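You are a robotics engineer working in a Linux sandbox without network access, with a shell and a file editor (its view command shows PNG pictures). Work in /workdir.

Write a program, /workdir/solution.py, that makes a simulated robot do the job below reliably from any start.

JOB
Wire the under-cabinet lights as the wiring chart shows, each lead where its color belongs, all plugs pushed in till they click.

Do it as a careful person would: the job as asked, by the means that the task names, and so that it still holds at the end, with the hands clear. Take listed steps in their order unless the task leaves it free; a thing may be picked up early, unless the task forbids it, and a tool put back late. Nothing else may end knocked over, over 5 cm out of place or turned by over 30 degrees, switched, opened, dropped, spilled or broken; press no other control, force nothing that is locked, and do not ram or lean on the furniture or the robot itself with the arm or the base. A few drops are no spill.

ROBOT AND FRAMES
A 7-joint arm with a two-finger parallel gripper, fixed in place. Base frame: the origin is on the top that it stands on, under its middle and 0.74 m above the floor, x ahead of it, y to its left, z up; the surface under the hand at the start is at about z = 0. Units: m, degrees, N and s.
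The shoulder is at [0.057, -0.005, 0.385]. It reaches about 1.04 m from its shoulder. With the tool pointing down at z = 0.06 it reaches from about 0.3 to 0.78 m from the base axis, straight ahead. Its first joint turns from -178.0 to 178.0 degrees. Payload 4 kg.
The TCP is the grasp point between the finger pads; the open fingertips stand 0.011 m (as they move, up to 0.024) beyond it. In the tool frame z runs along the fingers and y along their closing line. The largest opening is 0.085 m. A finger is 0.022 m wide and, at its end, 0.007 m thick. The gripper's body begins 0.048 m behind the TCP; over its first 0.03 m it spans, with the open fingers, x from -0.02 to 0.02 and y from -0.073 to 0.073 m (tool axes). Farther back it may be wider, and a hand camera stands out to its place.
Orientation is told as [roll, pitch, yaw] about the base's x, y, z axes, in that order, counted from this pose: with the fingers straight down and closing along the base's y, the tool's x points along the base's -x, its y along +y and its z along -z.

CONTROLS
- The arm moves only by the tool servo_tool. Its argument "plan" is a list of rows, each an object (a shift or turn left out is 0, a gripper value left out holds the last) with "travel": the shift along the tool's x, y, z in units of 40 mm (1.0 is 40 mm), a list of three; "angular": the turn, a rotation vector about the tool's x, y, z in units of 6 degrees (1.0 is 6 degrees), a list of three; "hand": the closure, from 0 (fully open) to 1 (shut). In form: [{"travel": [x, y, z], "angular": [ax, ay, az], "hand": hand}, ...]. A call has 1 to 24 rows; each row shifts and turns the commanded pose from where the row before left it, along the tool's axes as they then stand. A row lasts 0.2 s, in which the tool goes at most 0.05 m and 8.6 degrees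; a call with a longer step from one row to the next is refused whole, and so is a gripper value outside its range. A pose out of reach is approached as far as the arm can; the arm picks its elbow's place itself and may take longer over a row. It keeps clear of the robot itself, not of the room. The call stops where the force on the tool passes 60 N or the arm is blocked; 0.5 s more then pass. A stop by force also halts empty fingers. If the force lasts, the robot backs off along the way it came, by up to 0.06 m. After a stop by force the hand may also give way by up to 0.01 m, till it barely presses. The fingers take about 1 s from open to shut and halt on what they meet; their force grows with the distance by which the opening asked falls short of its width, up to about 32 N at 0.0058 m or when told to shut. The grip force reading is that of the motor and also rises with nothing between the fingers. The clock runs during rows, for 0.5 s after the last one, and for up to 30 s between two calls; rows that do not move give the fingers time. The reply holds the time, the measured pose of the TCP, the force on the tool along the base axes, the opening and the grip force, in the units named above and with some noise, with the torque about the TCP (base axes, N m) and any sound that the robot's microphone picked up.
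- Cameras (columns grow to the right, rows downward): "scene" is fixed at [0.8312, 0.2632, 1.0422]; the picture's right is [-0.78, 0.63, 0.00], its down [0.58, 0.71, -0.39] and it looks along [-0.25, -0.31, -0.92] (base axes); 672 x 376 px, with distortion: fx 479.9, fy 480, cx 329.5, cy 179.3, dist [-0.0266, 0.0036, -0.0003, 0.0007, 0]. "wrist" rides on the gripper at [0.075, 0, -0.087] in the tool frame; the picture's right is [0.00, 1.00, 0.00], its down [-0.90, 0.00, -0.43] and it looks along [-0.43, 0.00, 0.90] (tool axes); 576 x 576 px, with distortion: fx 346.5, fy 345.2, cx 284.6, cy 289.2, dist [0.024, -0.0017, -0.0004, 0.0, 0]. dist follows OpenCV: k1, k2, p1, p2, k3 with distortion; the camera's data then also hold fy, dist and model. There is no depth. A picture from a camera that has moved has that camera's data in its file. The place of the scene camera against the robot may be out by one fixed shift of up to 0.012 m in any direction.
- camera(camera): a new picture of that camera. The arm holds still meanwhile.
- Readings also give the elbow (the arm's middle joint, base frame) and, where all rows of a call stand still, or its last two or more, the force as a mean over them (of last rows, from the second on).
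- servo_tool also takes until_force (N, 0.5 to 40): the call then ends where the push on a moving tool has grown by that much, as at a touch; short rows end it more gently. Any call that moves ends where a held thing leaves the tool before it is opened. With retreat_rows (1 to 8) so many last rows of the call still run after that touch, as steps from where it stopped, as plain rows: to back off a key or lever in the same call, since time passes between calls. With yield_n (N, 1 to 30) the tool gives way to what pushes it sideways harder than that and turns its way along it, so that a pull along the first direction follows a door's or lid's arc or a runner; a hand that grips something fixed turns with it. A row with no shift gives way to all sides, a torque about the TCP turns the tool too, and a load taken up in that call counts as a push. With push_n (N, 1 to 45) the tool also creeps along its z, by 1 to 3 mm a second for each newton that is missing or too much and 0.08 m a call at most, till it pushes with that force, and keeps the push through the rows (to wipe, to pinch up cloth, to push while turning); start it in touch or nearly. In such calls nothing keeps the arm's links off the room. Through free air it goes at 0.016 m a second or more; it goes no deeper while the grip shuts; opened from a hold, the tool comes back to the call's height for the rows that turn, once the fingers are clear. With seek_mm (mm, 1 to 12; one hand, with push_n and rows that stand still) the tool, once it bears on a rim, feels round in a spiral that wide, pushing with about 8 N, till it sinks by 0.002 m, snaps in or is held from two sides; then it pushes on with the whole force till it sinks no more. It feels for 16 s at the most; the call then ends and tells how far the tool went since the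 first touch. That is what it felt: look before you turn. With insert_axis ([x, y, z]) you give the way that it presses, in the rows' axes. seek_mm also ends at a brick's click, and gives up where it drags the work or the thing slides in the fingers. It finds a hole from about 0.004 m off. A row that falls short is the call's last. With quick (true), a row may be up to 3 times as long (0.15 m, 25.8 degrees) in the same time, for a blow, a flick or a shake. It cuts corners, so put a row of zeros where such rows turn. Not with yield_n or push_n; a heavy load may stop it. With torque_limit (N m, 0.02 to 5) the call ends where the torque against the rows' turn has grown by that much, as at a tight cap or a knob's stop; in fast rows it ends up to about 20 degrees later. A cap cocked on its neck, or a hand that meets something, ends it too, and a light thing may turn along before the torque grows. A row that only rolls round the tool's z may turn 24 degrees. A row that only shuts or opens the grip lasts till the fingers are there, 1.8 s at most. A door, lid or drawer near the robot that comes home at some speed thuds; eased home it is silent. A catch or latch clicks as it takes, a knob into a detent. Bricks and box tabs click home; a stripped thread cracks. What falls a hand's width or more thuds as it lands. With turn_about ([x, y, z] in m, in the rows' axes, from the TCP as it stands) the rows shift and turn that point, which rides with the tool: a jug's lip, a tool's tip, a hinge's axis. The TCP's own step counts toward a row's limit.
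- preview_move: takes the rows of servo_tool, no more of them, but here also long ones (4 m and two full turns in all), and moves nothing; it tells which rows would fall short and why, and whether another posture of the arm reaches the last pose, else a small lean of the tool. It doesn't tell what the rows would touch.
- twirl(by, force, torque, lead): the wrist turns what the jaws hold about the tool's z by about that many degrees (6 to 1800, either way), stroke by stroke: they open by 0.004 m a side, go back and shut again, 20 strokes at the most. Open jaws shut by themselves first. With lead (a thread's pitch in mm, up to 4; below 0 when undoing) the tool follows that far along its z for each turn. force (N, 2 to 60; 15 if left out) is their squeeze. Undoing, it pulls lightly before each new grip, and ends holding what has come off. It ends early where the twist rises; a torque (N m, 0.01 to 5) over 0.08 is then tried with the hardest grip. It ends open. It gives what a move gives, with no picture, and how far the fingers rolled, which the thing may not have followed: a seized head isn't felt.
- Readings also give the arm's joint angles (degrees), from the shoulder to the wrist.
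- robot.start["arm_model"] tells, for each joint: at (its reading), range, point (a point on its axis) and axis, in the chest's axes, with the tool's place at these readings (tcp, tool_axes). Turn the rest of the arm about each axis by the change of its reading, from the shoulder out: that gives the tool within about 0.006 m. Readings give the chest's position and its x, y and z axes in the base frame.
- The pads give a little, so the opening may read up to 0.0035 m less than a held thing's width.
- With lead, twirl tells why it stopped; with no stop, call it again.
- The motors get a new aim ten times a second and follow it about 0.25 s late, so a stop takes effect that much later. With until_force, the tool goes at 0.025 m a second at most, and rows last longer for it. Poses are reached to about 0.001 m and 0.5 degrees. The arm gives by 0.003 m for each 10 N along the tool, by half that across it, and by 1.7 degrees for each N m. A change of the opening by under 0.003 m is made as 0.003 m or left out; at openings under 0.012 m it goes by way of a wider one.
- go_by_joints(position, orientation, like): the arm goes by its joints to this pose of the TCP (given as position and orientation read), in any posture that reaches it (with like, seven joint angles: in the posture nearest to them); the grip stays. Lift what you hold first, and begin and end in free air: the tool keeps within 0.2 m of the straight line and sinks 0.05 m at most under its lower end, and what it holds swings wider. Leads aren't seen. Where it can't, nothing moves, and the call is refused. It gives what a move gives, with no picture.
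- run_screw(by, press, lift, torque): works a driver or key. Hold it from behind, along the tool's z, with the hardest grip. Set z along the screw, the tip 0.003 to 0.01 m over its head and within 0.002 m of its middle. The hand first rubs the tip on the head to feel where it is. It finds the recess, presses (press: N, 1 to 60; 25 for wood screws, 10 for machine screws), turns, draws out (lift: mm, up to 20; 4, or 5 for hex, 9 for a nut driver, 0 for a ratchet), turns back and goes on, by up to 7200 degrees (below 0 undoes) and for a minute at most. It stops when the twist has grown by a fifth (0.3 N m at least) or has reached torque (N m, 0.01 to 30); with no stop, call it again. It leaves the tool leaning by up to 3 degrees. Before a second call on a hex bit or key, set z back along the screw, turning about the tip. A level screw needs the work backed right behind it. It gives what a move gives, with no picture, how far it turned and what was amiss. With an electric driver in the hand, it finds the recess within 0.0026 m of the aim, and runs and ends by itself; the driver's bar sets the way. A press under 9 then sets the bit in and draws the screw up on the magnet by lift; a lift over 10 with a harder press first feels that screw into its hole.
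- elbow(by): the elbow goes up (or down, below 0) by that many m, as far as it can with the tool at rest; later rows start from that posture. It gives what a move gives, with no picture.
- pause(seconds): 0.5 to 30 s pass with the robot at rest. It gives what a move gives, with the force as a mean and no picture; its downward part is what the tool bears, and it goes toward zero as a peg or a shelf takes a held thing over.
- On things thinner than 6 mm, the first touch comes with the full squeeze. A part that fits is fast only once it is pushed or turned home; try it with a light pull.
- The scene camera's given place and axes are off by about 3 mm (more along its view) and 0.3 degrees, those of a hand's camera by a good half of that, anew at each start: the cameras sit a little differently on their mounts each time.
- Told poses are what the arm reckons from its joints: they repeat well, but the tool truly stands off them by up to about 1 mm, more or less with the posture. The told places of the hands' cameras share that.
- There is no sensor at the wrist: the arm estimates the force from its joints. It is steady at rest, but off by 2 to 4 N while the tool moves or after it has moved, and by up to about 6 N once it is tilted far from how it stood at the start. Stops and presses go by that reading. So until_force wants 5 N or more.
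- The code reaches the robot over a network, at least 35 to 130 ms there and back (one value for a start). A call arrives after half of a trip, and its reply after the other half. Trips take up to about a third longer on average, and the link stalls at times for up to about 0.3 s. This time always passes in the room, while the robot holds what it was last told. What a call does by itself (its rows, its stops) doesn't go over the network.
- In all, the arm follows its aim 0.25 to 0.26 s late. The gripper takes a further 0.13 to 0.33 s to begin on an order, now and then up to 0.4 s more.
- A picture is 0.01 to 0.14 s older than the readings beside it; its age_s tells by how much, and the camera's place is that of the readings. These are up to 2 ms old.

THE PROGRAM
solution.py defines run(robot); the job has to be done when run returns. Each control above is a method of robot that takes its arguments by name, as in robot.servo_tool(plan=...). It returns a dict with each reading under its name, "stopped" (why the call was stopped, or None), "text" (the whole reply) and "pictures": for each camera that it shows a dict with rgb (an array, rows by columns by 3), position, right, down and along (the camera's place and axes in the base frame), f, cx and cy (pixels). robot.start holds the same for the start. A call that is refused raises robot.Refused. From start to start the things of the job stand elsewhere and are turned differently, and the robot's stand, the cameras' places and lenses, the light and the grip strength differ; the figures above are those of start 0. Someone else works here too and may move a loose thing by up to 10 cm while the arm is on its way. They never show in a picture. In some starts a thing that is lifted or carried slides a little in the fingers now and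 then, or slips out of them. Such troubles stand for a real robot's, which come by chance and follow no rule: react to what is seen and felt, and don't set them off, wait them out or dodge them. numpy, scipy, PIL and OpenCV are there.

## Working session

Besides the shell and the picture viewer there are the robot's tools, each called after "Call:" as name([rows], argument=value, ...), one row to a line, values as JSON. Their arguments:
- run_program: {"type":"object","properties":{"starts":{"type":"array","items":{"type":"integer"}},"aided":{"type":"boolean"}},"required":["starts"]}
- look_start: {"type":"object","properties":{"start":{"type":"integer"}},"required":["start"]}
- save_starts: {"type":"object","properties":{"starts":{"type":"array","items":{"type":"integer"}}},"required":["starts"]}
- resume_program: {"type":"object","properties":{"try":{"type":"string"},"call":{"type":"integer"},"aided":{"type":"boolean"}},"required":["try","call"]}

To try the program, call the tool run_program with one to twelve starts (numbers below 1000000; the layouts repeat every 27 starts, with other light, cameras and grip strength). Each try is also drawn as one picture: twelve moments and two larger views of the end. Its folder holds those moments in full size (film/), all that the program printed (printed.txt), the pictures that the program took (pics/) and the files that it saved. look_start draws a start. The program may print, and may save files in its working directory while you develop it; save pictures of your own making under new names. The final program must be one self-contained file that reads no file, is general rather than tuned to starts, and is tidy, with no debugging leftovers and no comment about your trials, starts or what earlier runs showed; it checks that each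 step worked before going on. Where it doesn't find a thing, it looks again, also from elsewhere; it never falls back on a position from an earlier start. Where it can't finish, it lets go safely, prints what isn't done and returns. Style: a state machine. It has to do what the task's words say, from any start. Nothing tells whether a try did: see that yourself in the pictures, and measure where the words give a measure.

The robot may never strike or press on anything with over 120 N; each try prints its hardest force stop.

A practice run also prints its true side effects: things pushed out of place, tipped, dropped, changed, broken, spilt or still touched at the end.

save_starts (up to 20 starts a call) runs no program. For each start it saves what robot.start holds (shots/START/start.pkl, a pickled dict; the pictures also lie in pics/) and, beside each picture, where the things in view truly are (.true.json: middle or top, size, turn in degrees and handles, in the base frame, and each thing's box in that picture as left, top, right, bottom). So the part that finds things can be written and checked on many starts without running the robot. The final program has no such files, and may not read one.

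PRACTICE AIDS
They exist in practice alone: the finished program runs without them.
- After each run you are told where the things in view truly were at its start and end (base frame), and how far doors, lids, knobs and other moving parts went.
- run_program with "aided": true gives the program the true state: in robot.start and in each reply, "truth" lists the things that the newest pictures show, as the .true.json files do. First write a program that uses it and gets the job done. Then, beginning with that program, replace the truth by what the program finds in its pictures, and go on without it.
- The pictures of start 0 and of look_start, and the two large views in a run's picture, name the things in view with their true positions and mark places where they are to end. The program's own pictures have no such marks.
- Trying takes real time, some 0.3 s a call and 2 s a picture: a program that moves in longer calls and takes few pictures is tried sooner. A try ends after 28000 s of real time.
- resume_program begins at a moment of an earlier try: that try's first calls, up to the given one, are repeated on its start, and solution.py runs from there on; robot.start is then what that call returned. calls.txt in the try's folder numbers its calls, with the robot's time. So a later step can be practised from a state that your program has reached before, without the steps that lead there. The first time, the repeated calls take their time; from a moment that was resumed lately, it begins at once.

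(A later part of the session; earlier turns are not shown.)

View /workdir/tmp/sc0.png

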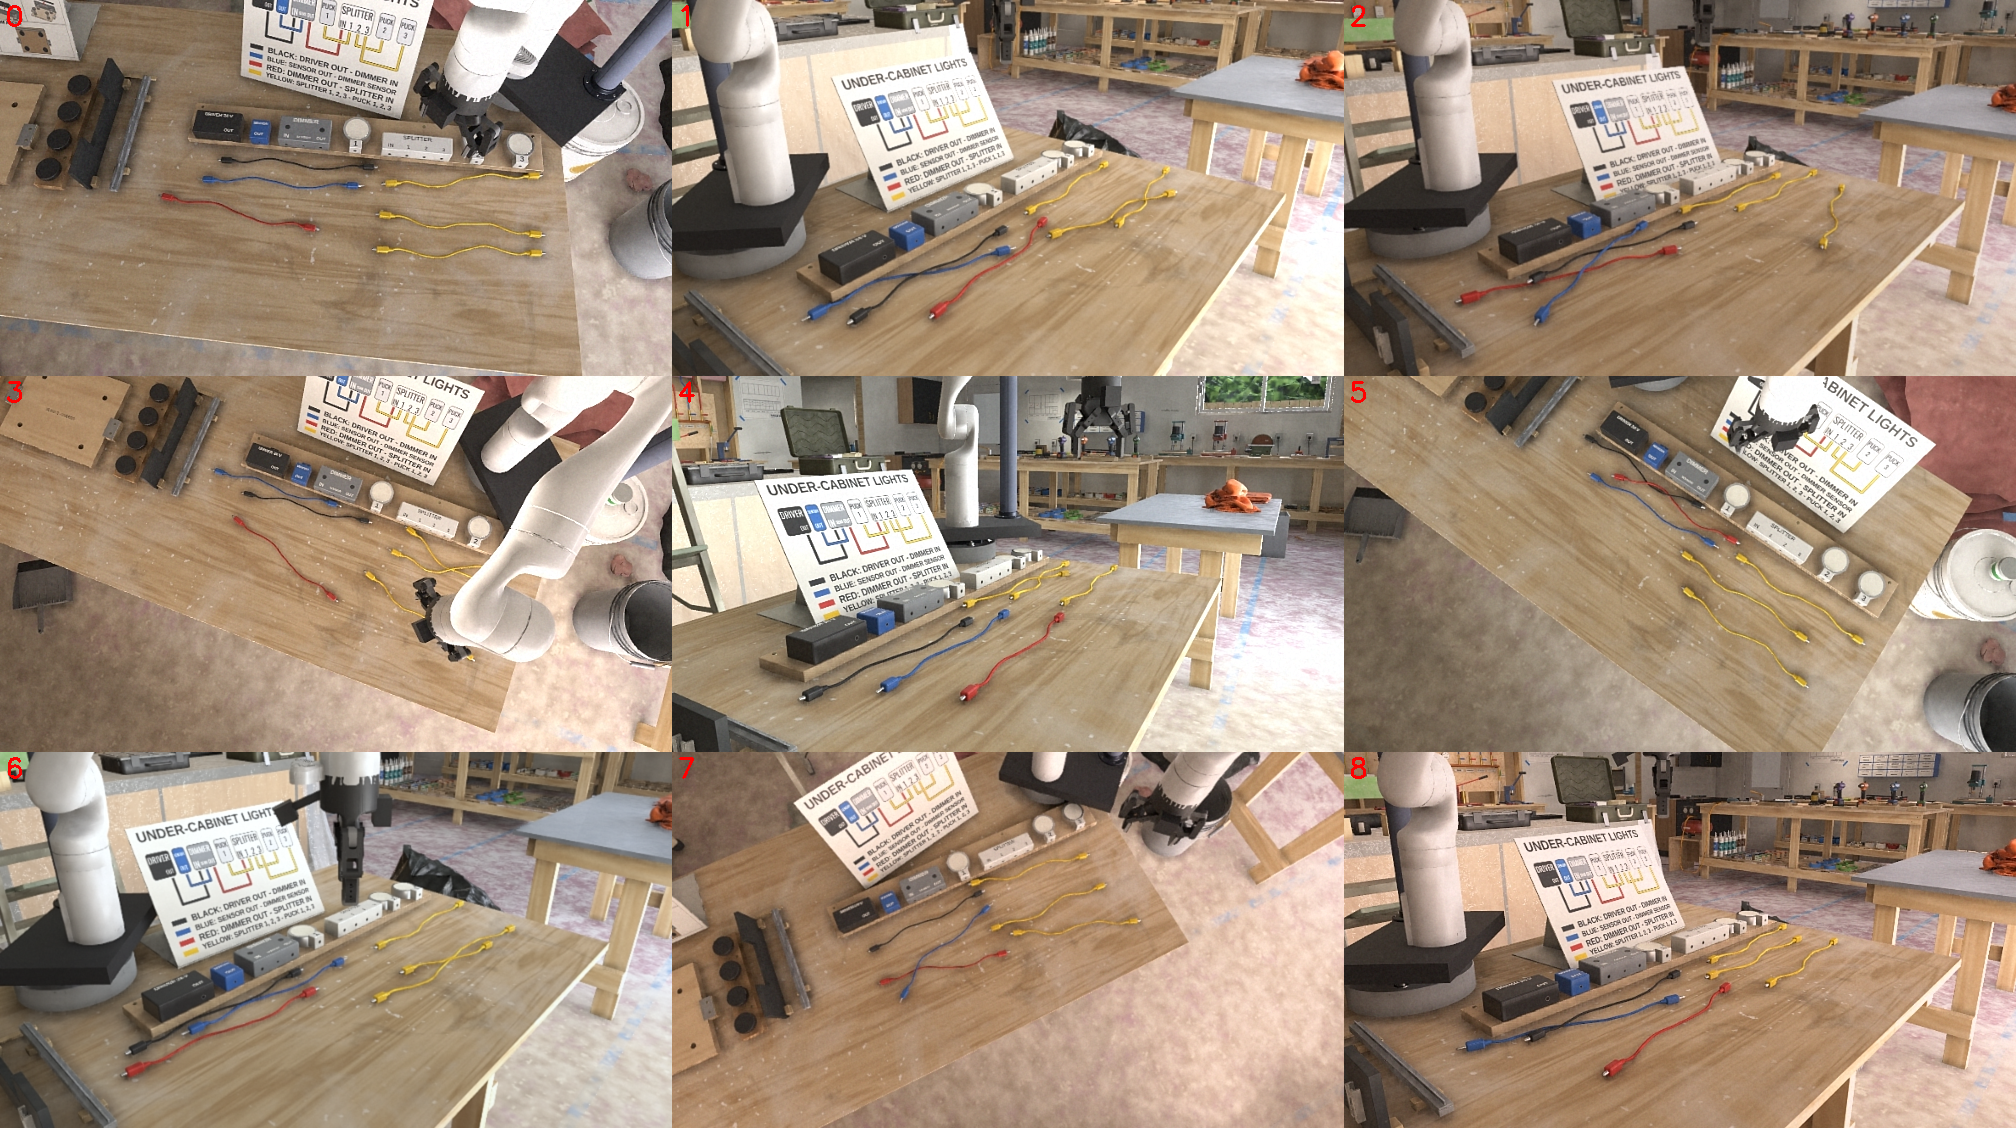

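View /workdir/tmp/sc1.png

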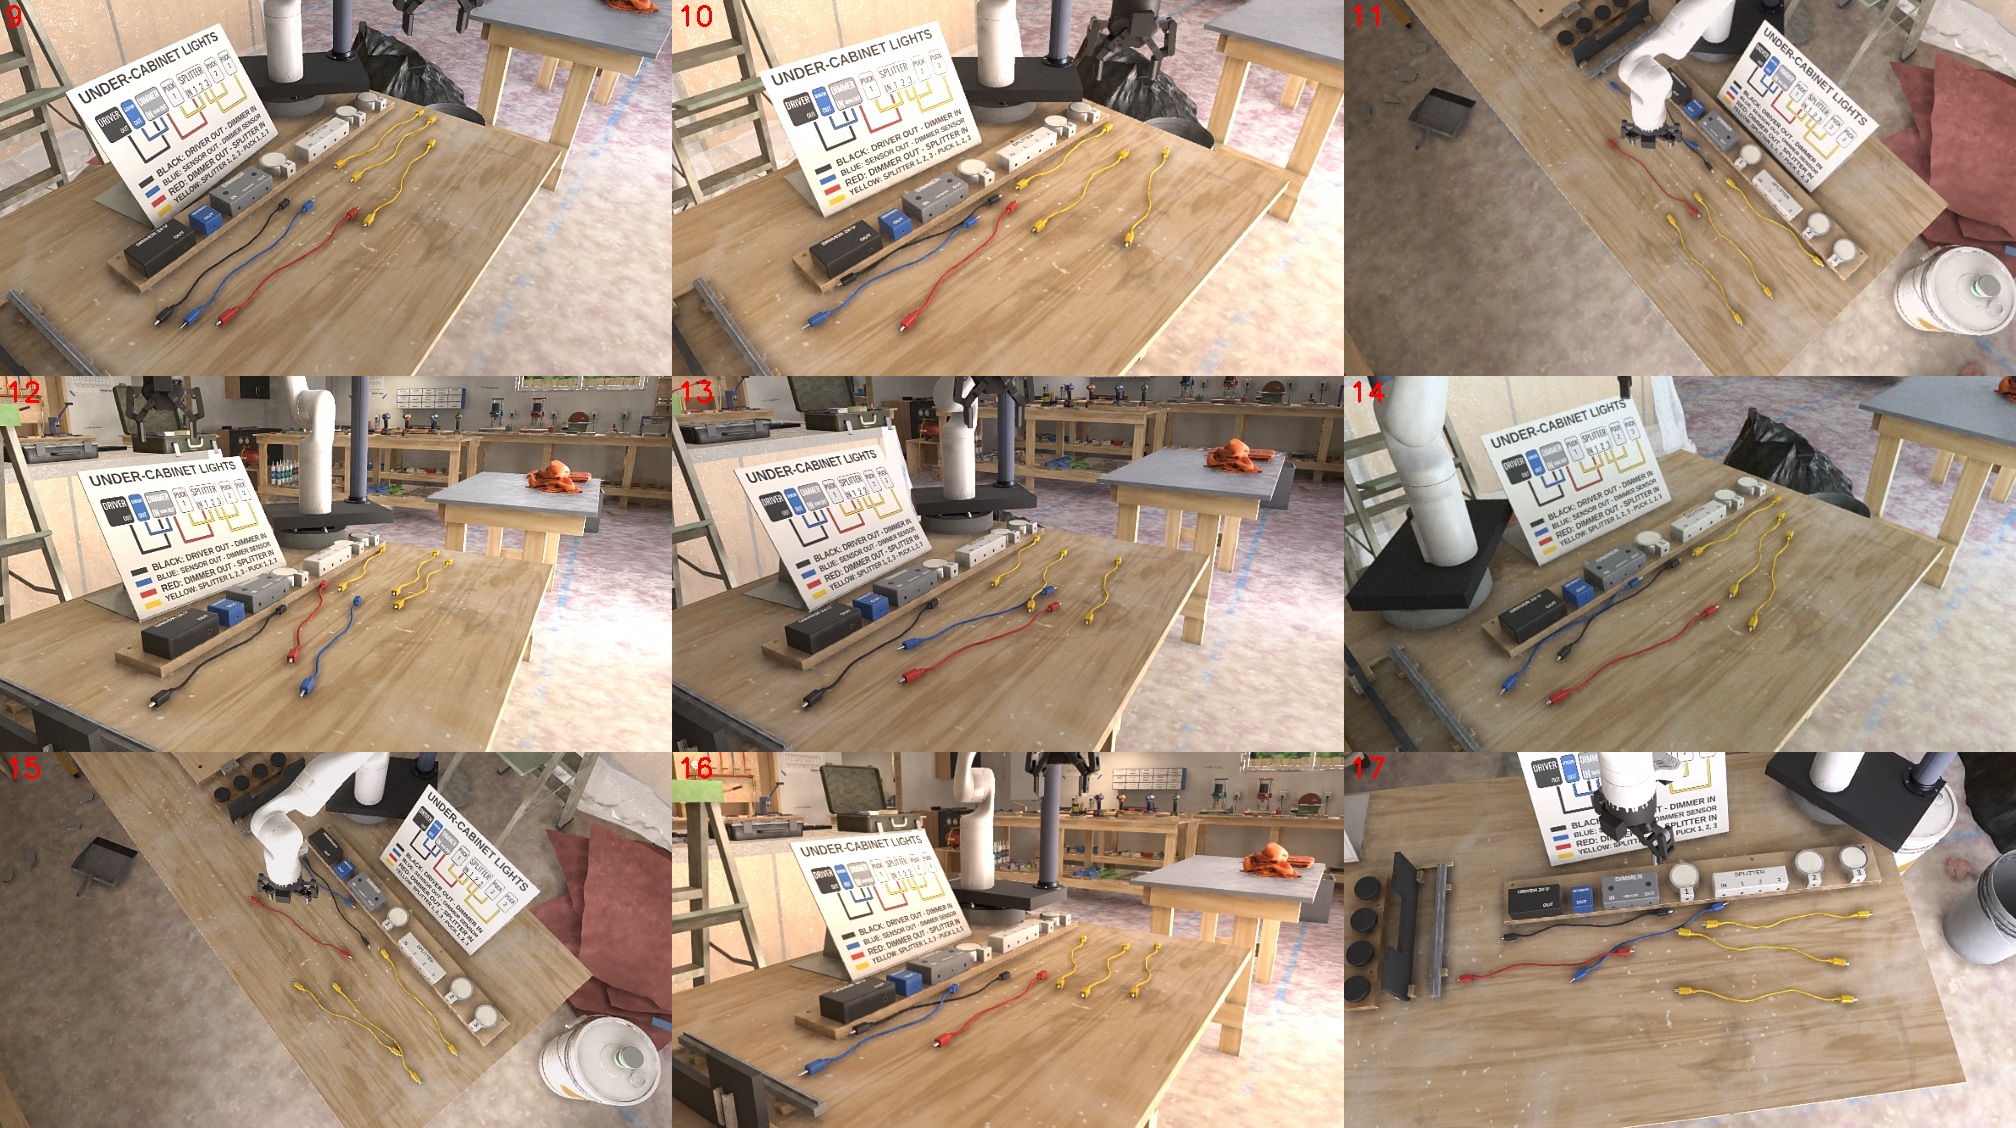

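View /workdir/tmp/sc2.png

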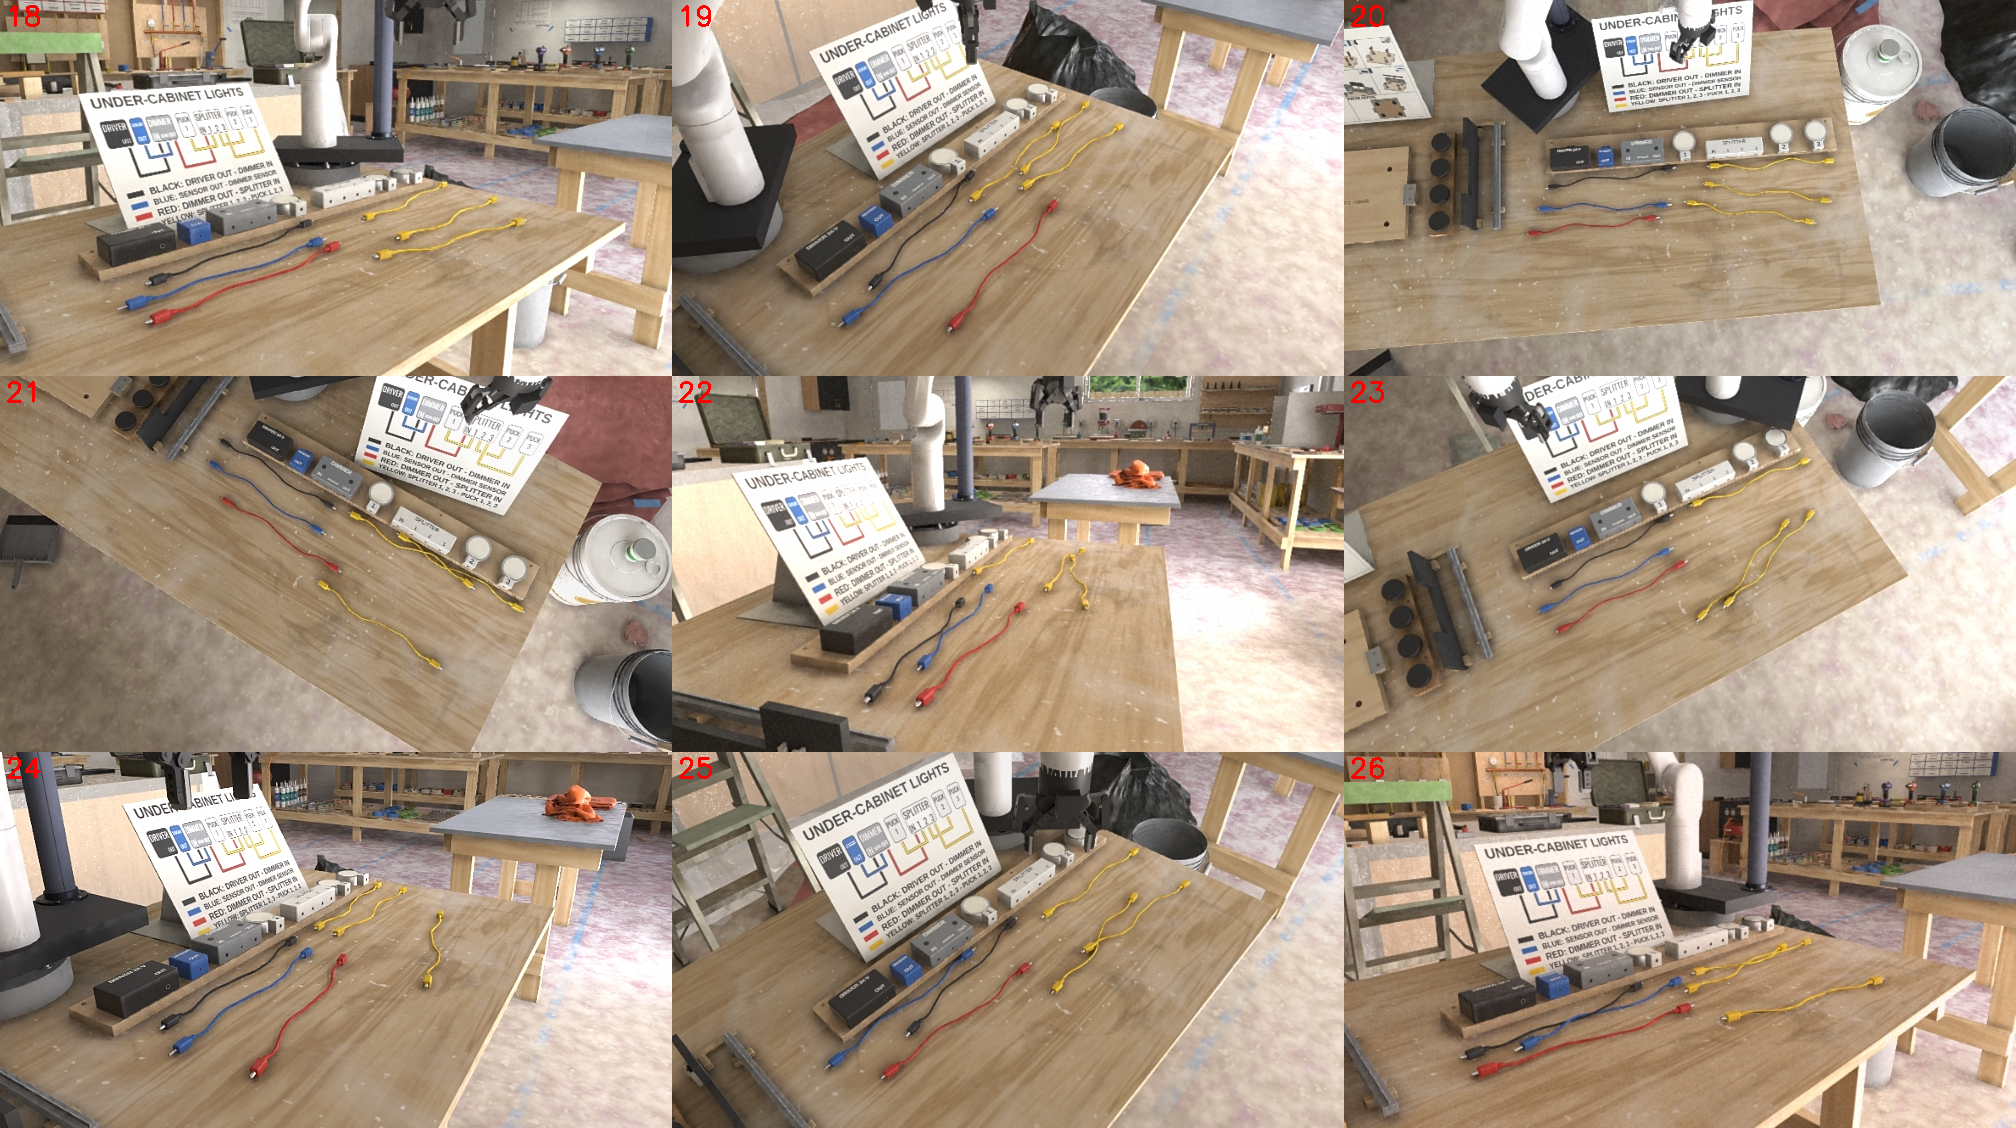

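View /workdir/tmp/wr0.png

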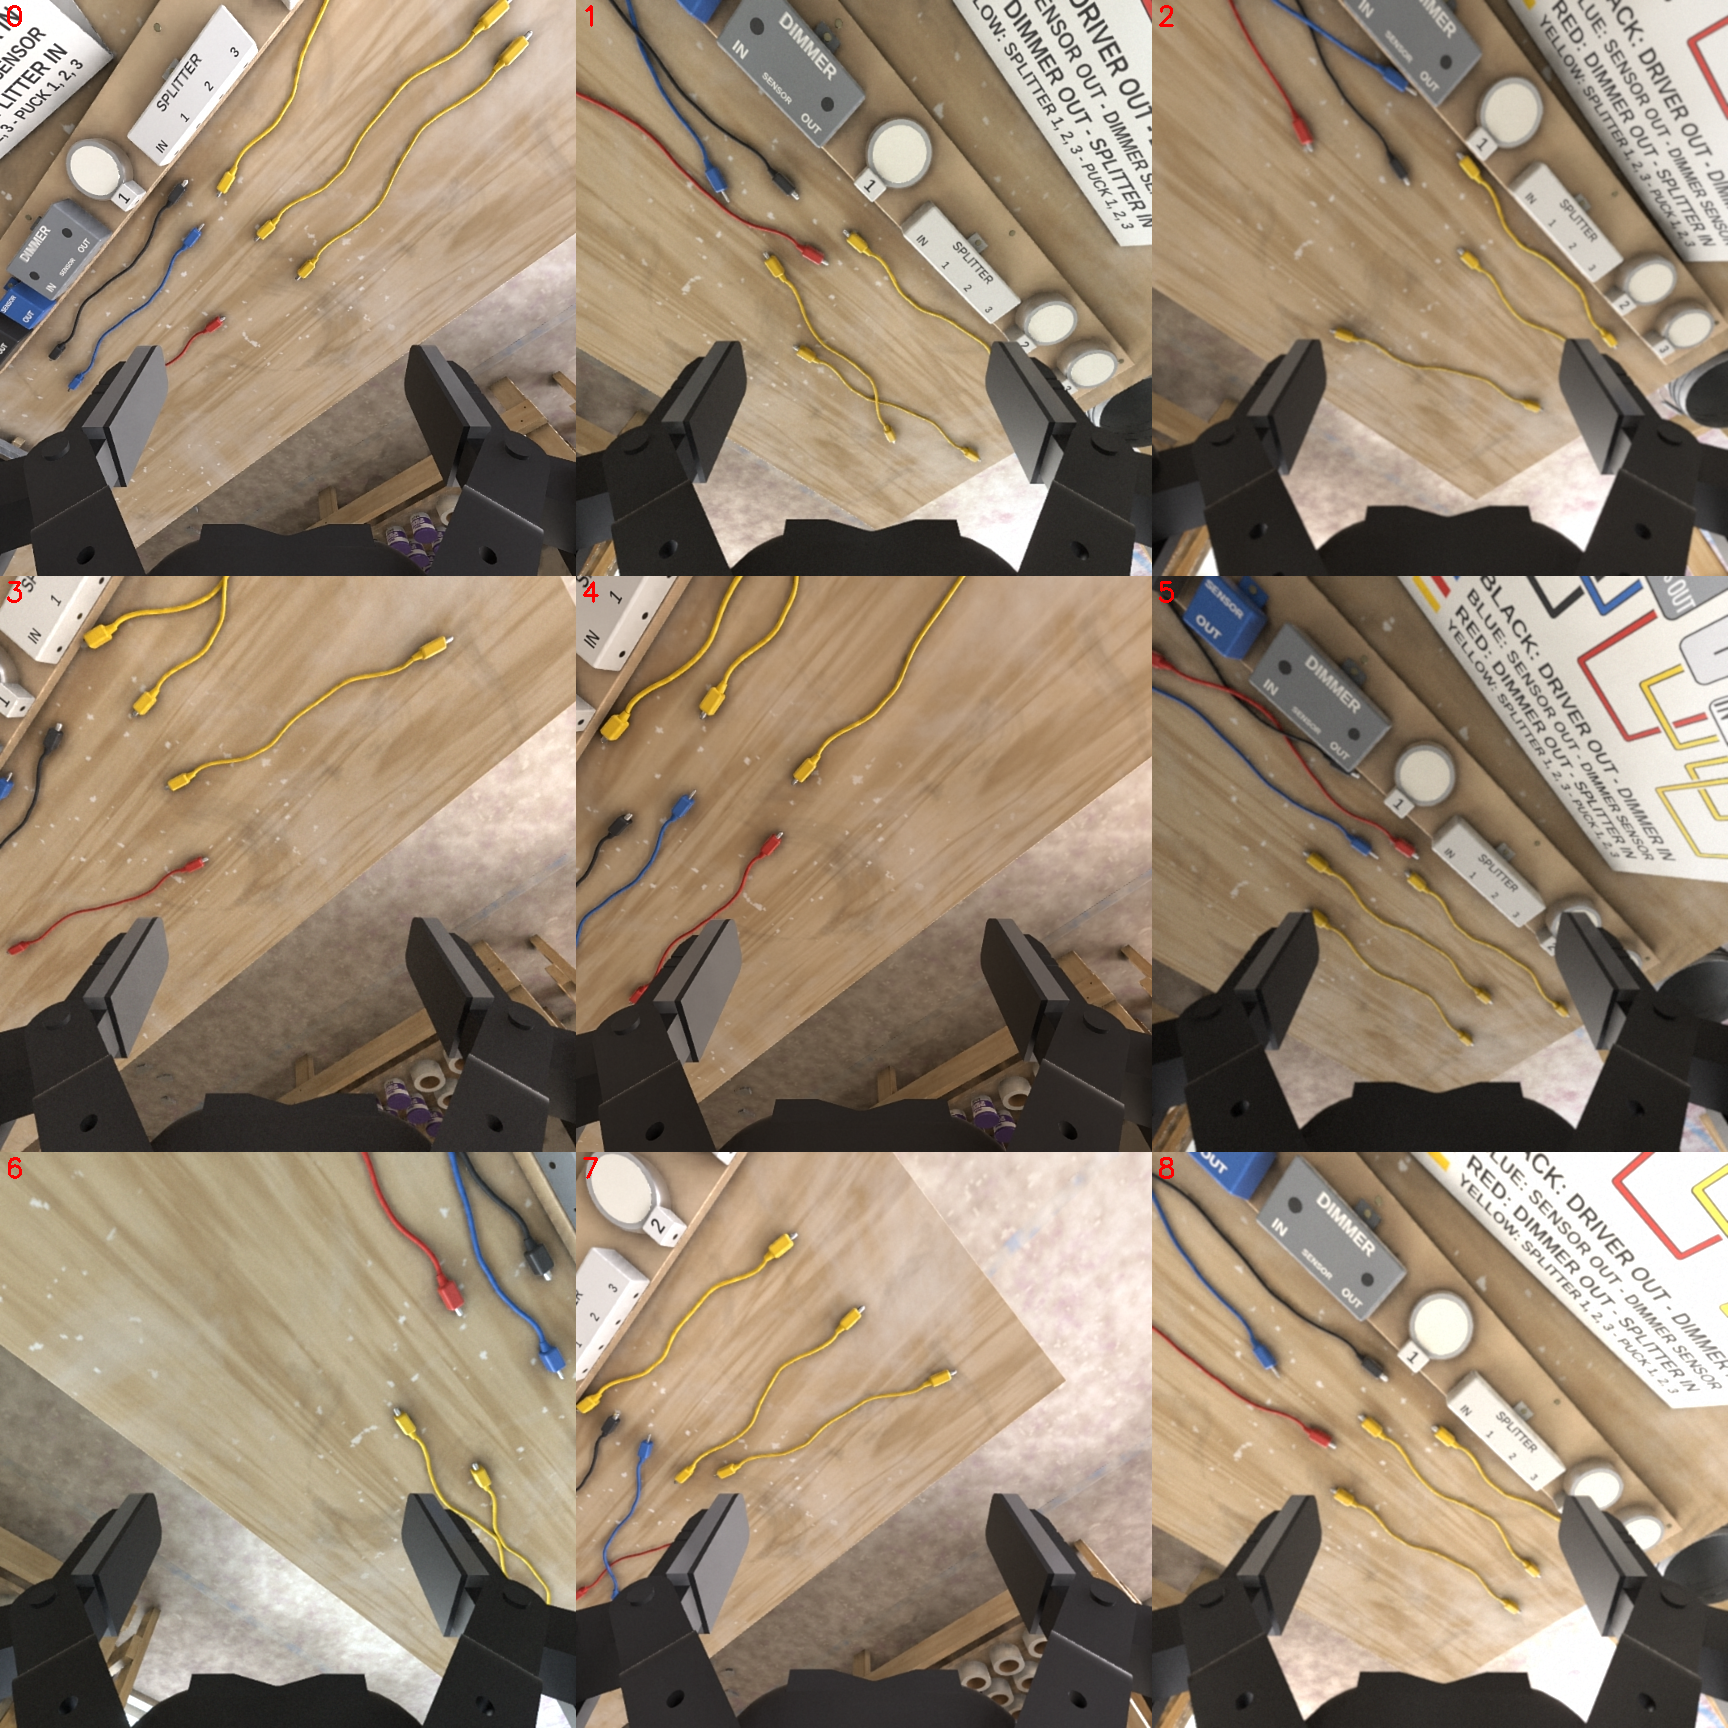

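```bash
cd /workdir; cat > tmp/geo.py <<'E'
import pickle, json, numpy as np, cv2
from scipy.spatial.transform import Rotation as Rot
def load(s): return pickle.load(open(f'/workdir/shots/{s}/start.pkl','rb'))
def K(p): return np.array([[p['f'],0,p['cx']],[0,p['fy'],p['cy']],[0,0,1.]])
def RC(p): return np.array([p['right'],p['down'],p['along']],float)
def rays(p,uv):
    uv=np.asarray(uv,float).reshape(-1,1,2)
    n=cv2.undistortPoints(uv,K(p),np.array(p['dist'],float)).reshape(-1,2)
    return np.c_[n,np.ones(len(n))]@RC(p)
def back(p,uv,z):
    d=rays(p,uv); o=np.array(p['position']); t=(z-o[2])/d[:,2]
    return o+d*t[:,None]
def proj(p,X):
    X=np.asarray(X,float).reshape(-1,3)
    c=(X-np.array(p['position']))@RC(p).T
    uv,_=cv2.projectPoints(c,np.zeros(3),np.zeros(3),K(p),np.array(p['dist'],float))
    return uv.reshape(-1,2)
def fk(m,q):
    T=np.eye(4)
    for i in range(7):
        a=np.array(m['axis'][i]); a=a/np.linalg.norm(a); p=np.array(m['point'][i])
        R=Rot.from_rotvec(a*np.radians(q[i]-m['at'][i])).as_matrix()
        Ti=np.eye(4); Ti[:3,:3]=R; Ti[:3,3]=p-R@p
        T=T@Ti
    T0=np.eye(4); T0[:3,:3]=np.array(m['tool_axes']).T; T0[:3,3]=m['tcp']
    return T@T0
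E
python3 - <<'E'
import sys; sys.path.insert(0,'tmp')
from geo import *
np.set_printoptions(precision=4,suppress=True)
d=load(0); p=d['pictures']['scene']
print(back(p,[[192,105],[541,135],[543,170],[188,150]],0.012))
m=d['arm_model']
print(fk(m,[0,0,0,0,0,0,0]))
print(fk(m,[0,30,0,90,0,60,0]))
for s in range(27):
    d=load(s); t=json.load(open(f'shots/{s}/pics/000_scene.true.json'))['things']
    P=np.array([x['centre'] for x in t if 'plug' in x['name']])
    r=np.hypot(P[:,0],P[:,1])
    print(s,d['joint angles'],len(P),'r %.2f %.2f'%(r.min(),r.max()),'z',P[:,2].min(),P[:,2].max(), set(x['name'] for x in t if 'plug' not in x['name'] and 'lead' not in x['name']), set(x.get('tilt') for x in t))
E
```

```text
[[ 0.6933 -0.4558  0.012 ]
 [ 0.0769  0.153   0.012 ]
 [ 0.1451  0.2186  0.012 ]
 [ 0.7691 -0.3546  0.012 ]]
[[-1.      0.0001  0.0001  0.0599]
 [-0.0001 -1.      0.      0.0014]
 [ 0.0001  0.      1.      1.0447]
 [ 0.      0.      0.      1.    ]]
[[ 1.      0.     -0.0001  0.5426]
 [ 0.     -1.     -0.0001  0.0014]
 [-0.0001  0.0001 -1.     -0.1022]
 [ 0.      0.      0.      1.    ]]
0 [-29.1, 30.2, -66.6, 91.3, 28.2, 77.4, 139.0] 10 r 0.29 0.91 z 0.007 0.007 set() {None, 90}
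1 [-24.4, 33.8, -58.1, 92.5, 30.0, 70.7, 140.4] 10 r 0.29 0.88 z 0.007 0.007 set() {None, 90, 87}
2 [-30.8, 41.0, -69.6, 82.2, 38.2, 82.8, 141.4] 10 r 0.30 0.92 z 0.007 0.011 set() {None, 90, 91, 94}
3 [25.4, 27.4, -13.8, 77.7, 6.5, 75.6, 140.6] 10 r 0.34 0.81 z 0.007 0.007 set() {None, 90}
4 [-0.6, 36.2, -38.2, 81.5, 22.9, 70.1, 140.1] 10 r 0.33 0.88 z 0.007 0.007 set() {None, 90, 88}
5 [-13.9, 25.0, -48.2, 98.2, 20.2, 65.9, 139.9] 10 r 0.30 0.92 z 0.007 0.007 set() {None, 90, 87}
6 [-8.3, 35.1, 29.7, 86.0, -18.5, 63.8, -138.3] 10 r 0.29 0.93 z 0.007 0.007 set() {None, 90}
7 [33.9, 15.4, -11.6, 96.7, 3.3, 68.2, 133.6] 10 r 0.31 0.82 z 0.007 0.007 set() {None, 90, 88}
8 [-17.3, 30.3, -51.8, 94.7, 25.4, 67.6, 139.4] 10 r 0.29 0.89 z 0.007 0.007 set() {None, 90, 87}
9 [12.6, 29.2, -27.4, 78.5, 13.4, 75.6, 139.8] 10 r 0.42 0.78 z 0.007 0.007 set() {None, 90}
10 [8.7, 29.1, -30.9, 94.0, 16.5, 61.5, 135.7] 10 r 0.32 0.80 z 0.007 0.007 set() {None, 90}
11 [7.6, 35.7, 41.4, 91.8, -25.9, 62.5, -139.3] 10 r 0.38 0.86 z 0.007 0.007 set() {None, 90, 87}
12 [-51.5, 25.4, 3.2, 88.8, -1.5, 65.8, -125.0] 10 r 0.24 0.88 z 0.007 0.007 set() {None, 90}
13 [39.8, 44.9, 80.3, 84.6, -44.1, 87.0, -140.4] 10 r 0.29 0.91 z 0.007 0.008 set() {None, 90, 85}
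14 [36.3, 25.6, -9.4, 89.3, 4.5, 65.5, 133.4] 10 r 0.33 0.87 z 0.007 0.007 set() {None, 90}
15 [3.5, 34.7, 38.9, 90.8, -23.6, 62.9, -138.7] 10 r 0.32 0.92 z 0.007 0.007 set() {None, 90, 87}
16 [52.3, 25.2, -5.7, 81.3, 2.7, 73.5, 121.7] 10 r 0.36 0.93 z 0.007 0.007 set() {None, 90, 87}
17 [11.2, 38.0, 47.8, 84.0, -28.9, 70.8, -139.9] 10 r 0.35 0.96 z 0.007 0.007 set() {None, 90, 88}
18 [3.9, 30.2, -36.4, 80.5, 18.0, 75.1, 138.8] 10 r 0.34 0.81 z 0.007 0.007 set() {None, 90}
19 [-1.0, 37.0, -36.8, 89.1, 24.2, 62.0, 138.3] 10 r 0.35 0.91 z 0.007 0.007 set() {None, 90}
20 [36.5, 21.3, -9.0, 108.2, 4.3, 50.7, 132.4] 10 r 0.32 0.88 z 0.007 0.007 set() {None, 90}
21 [31.9, 28.0, -10.5, 78.7, 5.1, 73.8, 137.4] 10 r 0.30 0.89 z 0.007 0.007 set() {None, 90}
22 [36.4, 13.5, -9.2, 102.7, 2.4, 64.0, 133.7] 10 r 0.34 0.92 z 0.007 0.007 set() {None, 90}
23 [-26.0, 34.2, 19.5, 74.6, -11.3, 73.0, -134.4] 10 r 0.32 0.83 z 0.007 0.007 set() {None, 90}
24 [-36.7, 30.8, -64.9, 98.3, 29.5, 70.1, 144.5] 10 r 0.33 0.90 z 0.007 0.007 set() {None, 90}
25 [-18.8, 37.8, -51.5, 85.2, 30.4, 71.6, 143.5] 10 r 0.38 0.79 z 0.007 0.007 set() {None, 90}
26 [-7.5, 31.4, -47.2, 80.2, 23.1, 78.3, 139.8] 10 r 0.36 0.90 z 0.007 0.007 set() {None, 89, 90}
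```

```bash
cd /workdir; cat > tmp/base.py <<'E'
import pickle, time, numpy as np
from scipy.spatial.transform import Rotation as Rot
np.set_printoptions(precision=4,suppress=True,linewidth=150)
R0=np.diag([-1.,1,-1])
def pose(r):
    return np.array(r['position'],float), Rot.from_euler('xyz',r['orientation'],degrees=True).as_matrix()@R0
def down(yaw,pitch=0):
    return Rot.from_euler('z',yaw,degrees=True).as_matrix()@R0@Rot.from_euler('y',pitch,degrees=True).as_matrix()
class Arm:
    def __init__(s,robot):
        s.robot=robot; s.r=robot.start; s.log=[]
    def rows(s,p0,Ra,p1,Rb,step=0.04,turn=8,hand=None):
        rv=Rot.from_matrix(Ra.T@Rb).as_rotvec()
        n=int(max(1,np.ceil(np.linalg.norm(p1-p0)/step),np.ceil(np.degrees(np.linalg.norm(rv))/turn)))
        out=[];R=Ra
        for i in range(n):
            row={'travel':(R.T@(p1-p0)/n/0.04).tolist(),'angular':(np.degrees(rv)/n/6).tolist()}
            if hand is not None: row['hand']=hand
            out.append(row); R=R@Rot.from_rotvec(rv/n).as_matrix()
        return out
    def run(s,rows,**kw):
        for i in range(0,len(rows),24):
            s.r=s.robot.servo_tool(plan=rows[i:i+24],**kw)
            if s.r['stopped']: print('STOP',s.r['stopped']); break
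        return s.r
    def go(s,p,R=None,step=0.04,turn=8,hand=None,**kw):
        p0,Ra=pose(s.r)
        if R is None: R=Ra
        return s.run(s.rows(p0,Ra,np.array(p,float),R,step,turn,hand),**kw)
    def snap(s,name,cam='wrist'):
        r=s.robot.camera(camera=cam)
        pickle.dump(r,open(name+'.pkl','wb'))
        return r
E
cat tmp/base.py > solution.py; cat >> solution.py <<'E'
def run(robot):
    a=Arm(robot)
    A=np.array([0.7691,-0.3546,0]);B=np.array([0.1451,0.2186,0])
    u=(B-A)/np.linalg.norm(B-A); n=np.array([u[1],-u[0],0])
    yaw=np.degrees(np.arctan2(-n[1],-n[0]))
    t=time.time()
    r=a.go(A+0.45*u+0.1*n+[0,0,0.3],down(yaw))
    print(time.time()-t, r.keys(), r.get('pictures',{}).keys()); print(r['text'])
    a.snap('top')
    for i,s in enumerate([0.72,0.55,0.40,0.27,0.14]):
        t=time.time()
        r=a.go(A+s*u+0.03*n+[0,0,0.07],down(yaw)); print(r['text'],time.time()-t)
        t=time.time()
        a.snap(f'c{i}'); print(time.time()-t)
    print(robot.preview_move(plan=[{'travel':[5,0,0]}]))
E
```

```text
(no output)
```

Call:
run_program(starts=[0], aided=true)

```text
start 0: the program ran to its end; ended at 13 s after 13 calls; force stops 0; side effects: none; picture: runs/004_start0/film.png
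truly, at the start (base frame, m): black lead middle [0.592, -0.154, 0.003]; black plug middle [0.715, -0.265, 0.007], turned -156.0 degrees; black plug middle [0.468, -0.042, 0.007], turned -163.0 degrees; blue lead middle [0.651, -0.14, 0.003]; blue plug middle [0.778, -0.252, 0.007], turned -171.0 degrees; blue plug middle [0.525, -0.028, 0.007], turned -180.0 degrees; red lead middle [0.769, -0.143, 0.003]; red plug middle [0.873, -0.274, 0.007], turned -172.0 degrees; red plug middle [0.666, -0.012, 0.007], turned -161.0 degrees; yellow lead middle [0.319, 0.12, 0.003]; yellow plug middle [0.454, 0.023, 0.007], turned 78.0 degrees; yellow plug middle [0.184, 0.218, 0.007], turned 73.0 degrees; yellow lead middle [0.447, 0.236, 0.003]; yellow plug middle [0.573, 0.127, 0.007], turned 73.0 degrees; yellow plug middle [0.32, 0.344, 0.007], turned 69.0 degrees; yellow lead middle [0.402, 0.193, 0.003]
truly, at the end (base frame, m): black lead middle [0.592, -0.154, 0.003]; black plug middle [0.715, -0.265, 0.007], turned -156.0 degrees; black plug middle [0.468, -0.042, 0.007], turned -163.0 degrees; blue lead middle [0.651, -0.14, 0.003]; blue plug middle [0.778, -0.252, 0.007], turned -171.0 degrees; blue plug middle [0.525, -0.028, 0.007], turned -180.0 degrees; red lead middle [0.769, -0.143, 0.003]; red plug middle [0.873, -0.274, 0.007], turned -172.0 degrees; red plug middle [0.666, -0.012, 0.007], turned -161.0 degrees; yellow lead middle [0.319, 0.12, 0.003]; yellow plug middle [0.454, 0.023, 0.007], turned 78.0 degrees; yellow plug middle [0.184, 0.218, 0.007], turned 73.0 degrees; yellow lead middle [0.447, 0.236, 0.003]; yellow plug middle [0.573, 0.127, 0.007], turned 73.0 degrees; yellow plug middle [0.32, 0.344, 0.007], turned 69.0 degrees; yellow lead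 middle [0.402, 0.193, 0.003]
'black lead', 'centre': [0.592, -0.154, 0.003], 'corners': [[0.7, -0.251, 0.006], [0.7, -0.251, 0.006], [0.483, -0.055, 0.006], [0.483, -0.055, 0.006]], 'top_z': 0.006}, {'name': 'black plug', 'centre': [0.715, -0.265, 0.007], 'size': [0.013, 0.013, 0.046], 'yaw': -156.0, 'tilt': 90, 'foot_top_z': [0.0, 0.013]}, {'name': 'black plug', 'centre': [0.468, -0.042, 0.007], 'size': [0.013, 0.013, 0.046], 'yaw': -163.0, 'tilt': 90, 'foot_top_z': [0.0, 0.013]}, {'name': 'blue lead', 'centre': [0.651, -0.14, 0.003], 'corners': [[0.76, -0.237, 0.006], [0.76, -0.237, 0.006], [0.542, -0.043, 0.006], [0.542, -0.043, 0.006]], 'top_z': 0.006}, {'name': 'blue plug', 'centre': [0.778, -0.252, 0.007], 'size': [0.013, 0.013, 0.05], 'yaw': -171.0, 'tilt': 90, 'foot_top_z': [0.0, 0.013]}, {'name': 'blue plug', 'centre': [0.525, -0.028, 0.007], 'size': [0.013, 0.013, 0.05], 'yaw': -180.0, 'tilt': 90, 'foot_top_z': [0.0, 0.013]}, {'name': 'red lead', 'centre': [0.769, -0.143, 0.003], 'corners': [[0.86, -0.257, 0.006], [0.679, -0.029, 0.006], [0.679, -0.029, 0.006], [0.86, -0.257, 0.006]], 'top_z': 0.006}, {'name': 'red plug', 'centre': [0.873, -0.274, 0.007], 'size': [0.013, 0.013, 0.046], 'yaw': -172.0, 'tilt': 90, 'foot_top_z': [0.0, 0.013]}, {'name': 'red plug', 'centre': [0.666, -0.012, 0.007], 'size': [0.013, 0.013, 0.046], 'yaw': -161.0, 'tilt': 90, 'foot_top_z': [0.0, 0.013]}, {'name': 'yellow lead', 'centre': [0.319, 0.12, 0.003], 'corners': [[0.437, 0.035, 0.006], [0.437, 0.035, 0.006], [0.201, 0.206, 0.006], [0.201, 0.206, 0.006]], 'top_z': 0.006}, {'name': 'yellow plug', 'centre': [0.454, 0.023, 0.007], 'size': [0.013, 0.013, 0.046], 'yaw': 78.0, 'tilt': 90, 'foot_top_z': [0.0, 0.013]}, {'name': 'yellow plug', 'centre': [0.184, 0.218, 0.007], 'size': [0.013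, 0.013, 0.046], 'yaw': 73.0, 'tilt': 90, 'foot_top_z': [0.0, 0.013]}, {'name': 'yellow lead', 'centre': [0.447, 0.236, 0.003], 'corners': [[0.558, 0.141, 0.006], [0.558, 0.141, 0.006], [0.336, 0.331, 0.006], [0.336, 0.331, 0.006]], 'top_z': 0.006}, {'name': 'yellow plug', 'centre': [0.573, 0.127, 0.007], 'size': [0.013, 0.013, 0.046], 'yaw': 73.0, 'tilt': 90, 'foot_top_z': [0.0, 0.013]}, {'name': 'yellow plug', 'centre': [0.32, 0.344, 0.007], 'size': [0.013, 0.013, 0.046], 'yaw': 69.0, 'tilt': 90, 'foot_top_z': [0.0, 0.013]}, {'name': 'yellow lead', 'centre': [0.402, 0.193, 0.003], 'corners': [[0.502, 0.087, 0.006], [0.502, 0.087, 0.006], [0.302, 0.3, 0.006], [0.302, 0.3, 0.006]], 'top_z': 0.006}], 'pictures': {}}
```

```bash
cd /workdir; ls -R runs/004_start0; cut -c1-300 runs/004_start0/printed.txt; cat runs/004_start0/calls.txt | cut -c1-200
```

```text
runs/004_start0:
c0.pkl
c1.pkl
c2.pkl
c3.pkl
c4.pkl
calls.txt
film
film.png
pics
printed.txt
solution.py
top.pkl

runs/004_start0/film:
00_0s.png
01_0s.png
02_7s.png
03_7s.png
04_7s.png
05_7s.png
06_13s.png
07_13s.png
08_13s.png
09_13s.png
10_13s.png
11_13s.png

runs/004_start0/pics:
000_scene.json
000_scene.png
000_wrist.json
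000_wrist.png
002_wrist.json
002_wrist.png
005_wrist.json
005_wrist.png
007_wrist.json
007_wrist.png
009_wrist.json
009_wrist.png
011_wrist.json
011_wrist.png
014_wrist.json
014_wrist.png
1.3268516063690186 dict_keys(['stopped', 'text', 't', 'position', 'orientation', 'wrist_force', 'wrist_torque', 'opening', 'gripper_force', 'joint angles', 'elbow', "joints allow a turn about the tool's z of", 'chest position', 'chest axes', 'truth', 'pictures']) dict_keys([])
t: 4.0
position: [0.5052, 0.0239, 0.2994]
orientation: [0.0, -0.1, -132.9]
wrist_force: [0.0, -1.2, 3.1]
wrist_torque: [0.12, 0.12, -0.09]
opening: 0.0851
gripper_force: 0.1
joint angles: [-15.2, 27.3, -26.6, 95.0, 13.6, 61.1, 31.6]
elbow: [0.242, -0.0559, 0.76]
joints allow a turn about the tool's z of: [280.0, -190.0]
chest position: [0.0, 0.0, 0.3847]
chest axes: [[1.0, 0.0, 0.0], [0.0, 1.0, 0.0], [0.0, 0.0, 1.0]]
t: 6.6
position: [0.2588, 0.1532, 0.0701]
orientation: [0.1, 0.2, -132.3]
wrist_force: [1.5, -2.4, 0.0]
wrist_torque: [0.41, 0.37, -0.26]
opening: 0.0851
gripper_force: 0.0
joint angles: [40.8, 43.1, 4.6, 143.9, 23.6, -7.8, -13.2]
elbow: [0.281, 0.184, 0.6921]
joints allow a turn about the tool's z of: [260.0, -240.0]
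chest position: [0.0, 0.0, 0.3847]
chest axes: [[1.0, 0.0, 0.0], [0.0, 1.0, 0.0], [0.0, 0.0, 1.0]] 0.8771445751190186
0.8964273929595947
t: 8.4
position: [0.3853, 0.0387, 0.0703]
orientation: [0.0, -0.3, -132.6]
wrist_force: [0.5, -0.6, 1.2]
wrist_torque: [0.05, 0.15, 0.07]
opening: 0.0851
gripper_force: 0.1
joint angles: [0.4, 43.8, -8.6, 129.0, 38.4, 9.9, 2.7]
elbow: [0.3509, -0.003, 0.689]
joints allow a turn about the tool's z of: [290.0, -210.0]
chest position: [0.0, 0.0, 0.3847]
chest axes: [[1.0, -0.0001, 0.0], [0.0001, 1.0, 0.0], [0.0, 0.0, 1.0]] 0.5512681007385254
0.5972847938537598
t: 10.0
position: [0.4946, -0.0612, 0.0686]
orientation: [-0.1, 0.1, -132.5]
wrist_force: [0.4, -0.4, -0.2]
wrist_torque: [0.09, 0.04, -0.2]
opening: 0.0851
gripper_force: 0.0
joint angles: [-23.9, 51.2, -23.4, 107.7, 38.8, 29.2, 21.1]
elbow: [0.356, -0.137, 0.65]
joints allow a turn about the tool's z of: [290.0, -180.0]
chest position: [0.0, 0.0, 0.3847]
chest axes: [[1.0, -0.0001, 0.0], [0.0001, 1.0, 0.0], [0.0, 0.0, 1.0]] 0.484452486038208
0.6004571914672852
t: 11.5
position: [0.5904, -0.15, 0.0708]
orientation: [-0.3, 0.2, -132.5]
wrist_force: [0.0, -0.2, -1.0]
wrist_torque: [0.08, 0.11, -0.03]
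opening: 0.0851
gripper_force: 0.1
joint angles: [-31.6, 60.2, -28.6, 83.0, 34.9, 45.9, 38.0]
elbow: [0.367, -0.1959, 0.596]
joints allow a turn about the tool's z of: [280.0, -160.0]
chest position: [0.0, 0.0, 0.3847]
chest axes: [[1.0, 0.0, 0.0], [0.0, 1.0, 0.0], [0.0, 0.0, 1.0]] 0.3936586380004883
0.5580275058746338
t: 12.9
position: [0.686, -0.2374, 0.0704]
orientation: [0.0, -0.2, -132.5]
wrist_force: [0.9, 0.3, -0.1]
wrist_torque: [-0.17, 0.13, -0.07]
opening: 0.0851
gripper_force: 0.1
joint angles: [-30.7, 73.0, -29.9, 48.4, 32.0, 64.9, 53.8]
elbow: [0.4018, -0.21, 0.511]
joints allow a turn about the tool's z of: [260.0, -130.0]
chest position: [0.0, 0.0, 0.3847]
chest axes: [[1.0, 0.0, 0.0], [0.0, 1.0, 0.0], [0.0, 0.0, 1.0]] 0.4841654300689697
0.8280577659606934
{'stopped': None, 'text': 'would fall short: row 1 (row 1: joint 4 at its end (1 is at the shoulder); short by 0.051 m and 0.0 degrees; no clear posture reaches the last pose from here; it does with the tool turned by [1.0, -30.0, 0.0] degrees about the base axes)', 'would fall short': 'row 1 (row 1
1 4.0 s servo_tool
2 4.0 s camera
3 6.6 s servo_tool
4 6.7 s camera
5 8.4 s servo_tool
6 8.5 s camera
7 10.0 s servo_tool
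8 10.1 s camera
9 11.5 s servo_tool
10 11.5 s camera
11 12.9 s servo_tool
12 13.0 s camera
13 13.1 s preview_move
```

```bash
cd /workdir; cat > tmp/m.py <<'E'
import sys, cv2, numpy as np
# usage: m.py out cols scale files...
out,cols,sc=sys.argv[1],int(sys.argv[2]),float(sys.argv[3])
ims=[]
for f in sys.argv[4:]:
    im=cv2.imread(f)
    im=cv2.resize(im,None,fx=sc,fy=sc,interpolation=cv2.INTER_AREA if sc<1 else cv2.INTER_CUBIC)
    cv2.putText(im,f.split('/')[-1][:-4],(4,14),0,0.5,(255,0,255),1)
    ims.append(im)
h=max(i.shape[0] for i in ims); w=max(i.shape[1] for i in ims)
ims=[cv2.copyMakeBorder(i,0,h-i.shape[0],0,w-i.shape[1],0) for i in ims]
while len(ims)%cols: ims.append(np.zeros_like(ims[0]))
cv2.imwrite(out,np.vstack([np.hstack(ims[i:i+cols]) for i in range(0,len(ims),cols)]))
E
python3 tmp/m.py tmp/a.png 3 1 runs/004_start0/pics/0{02,05,07,09,11,14}_wrist.png
```

```text
(no output)
```

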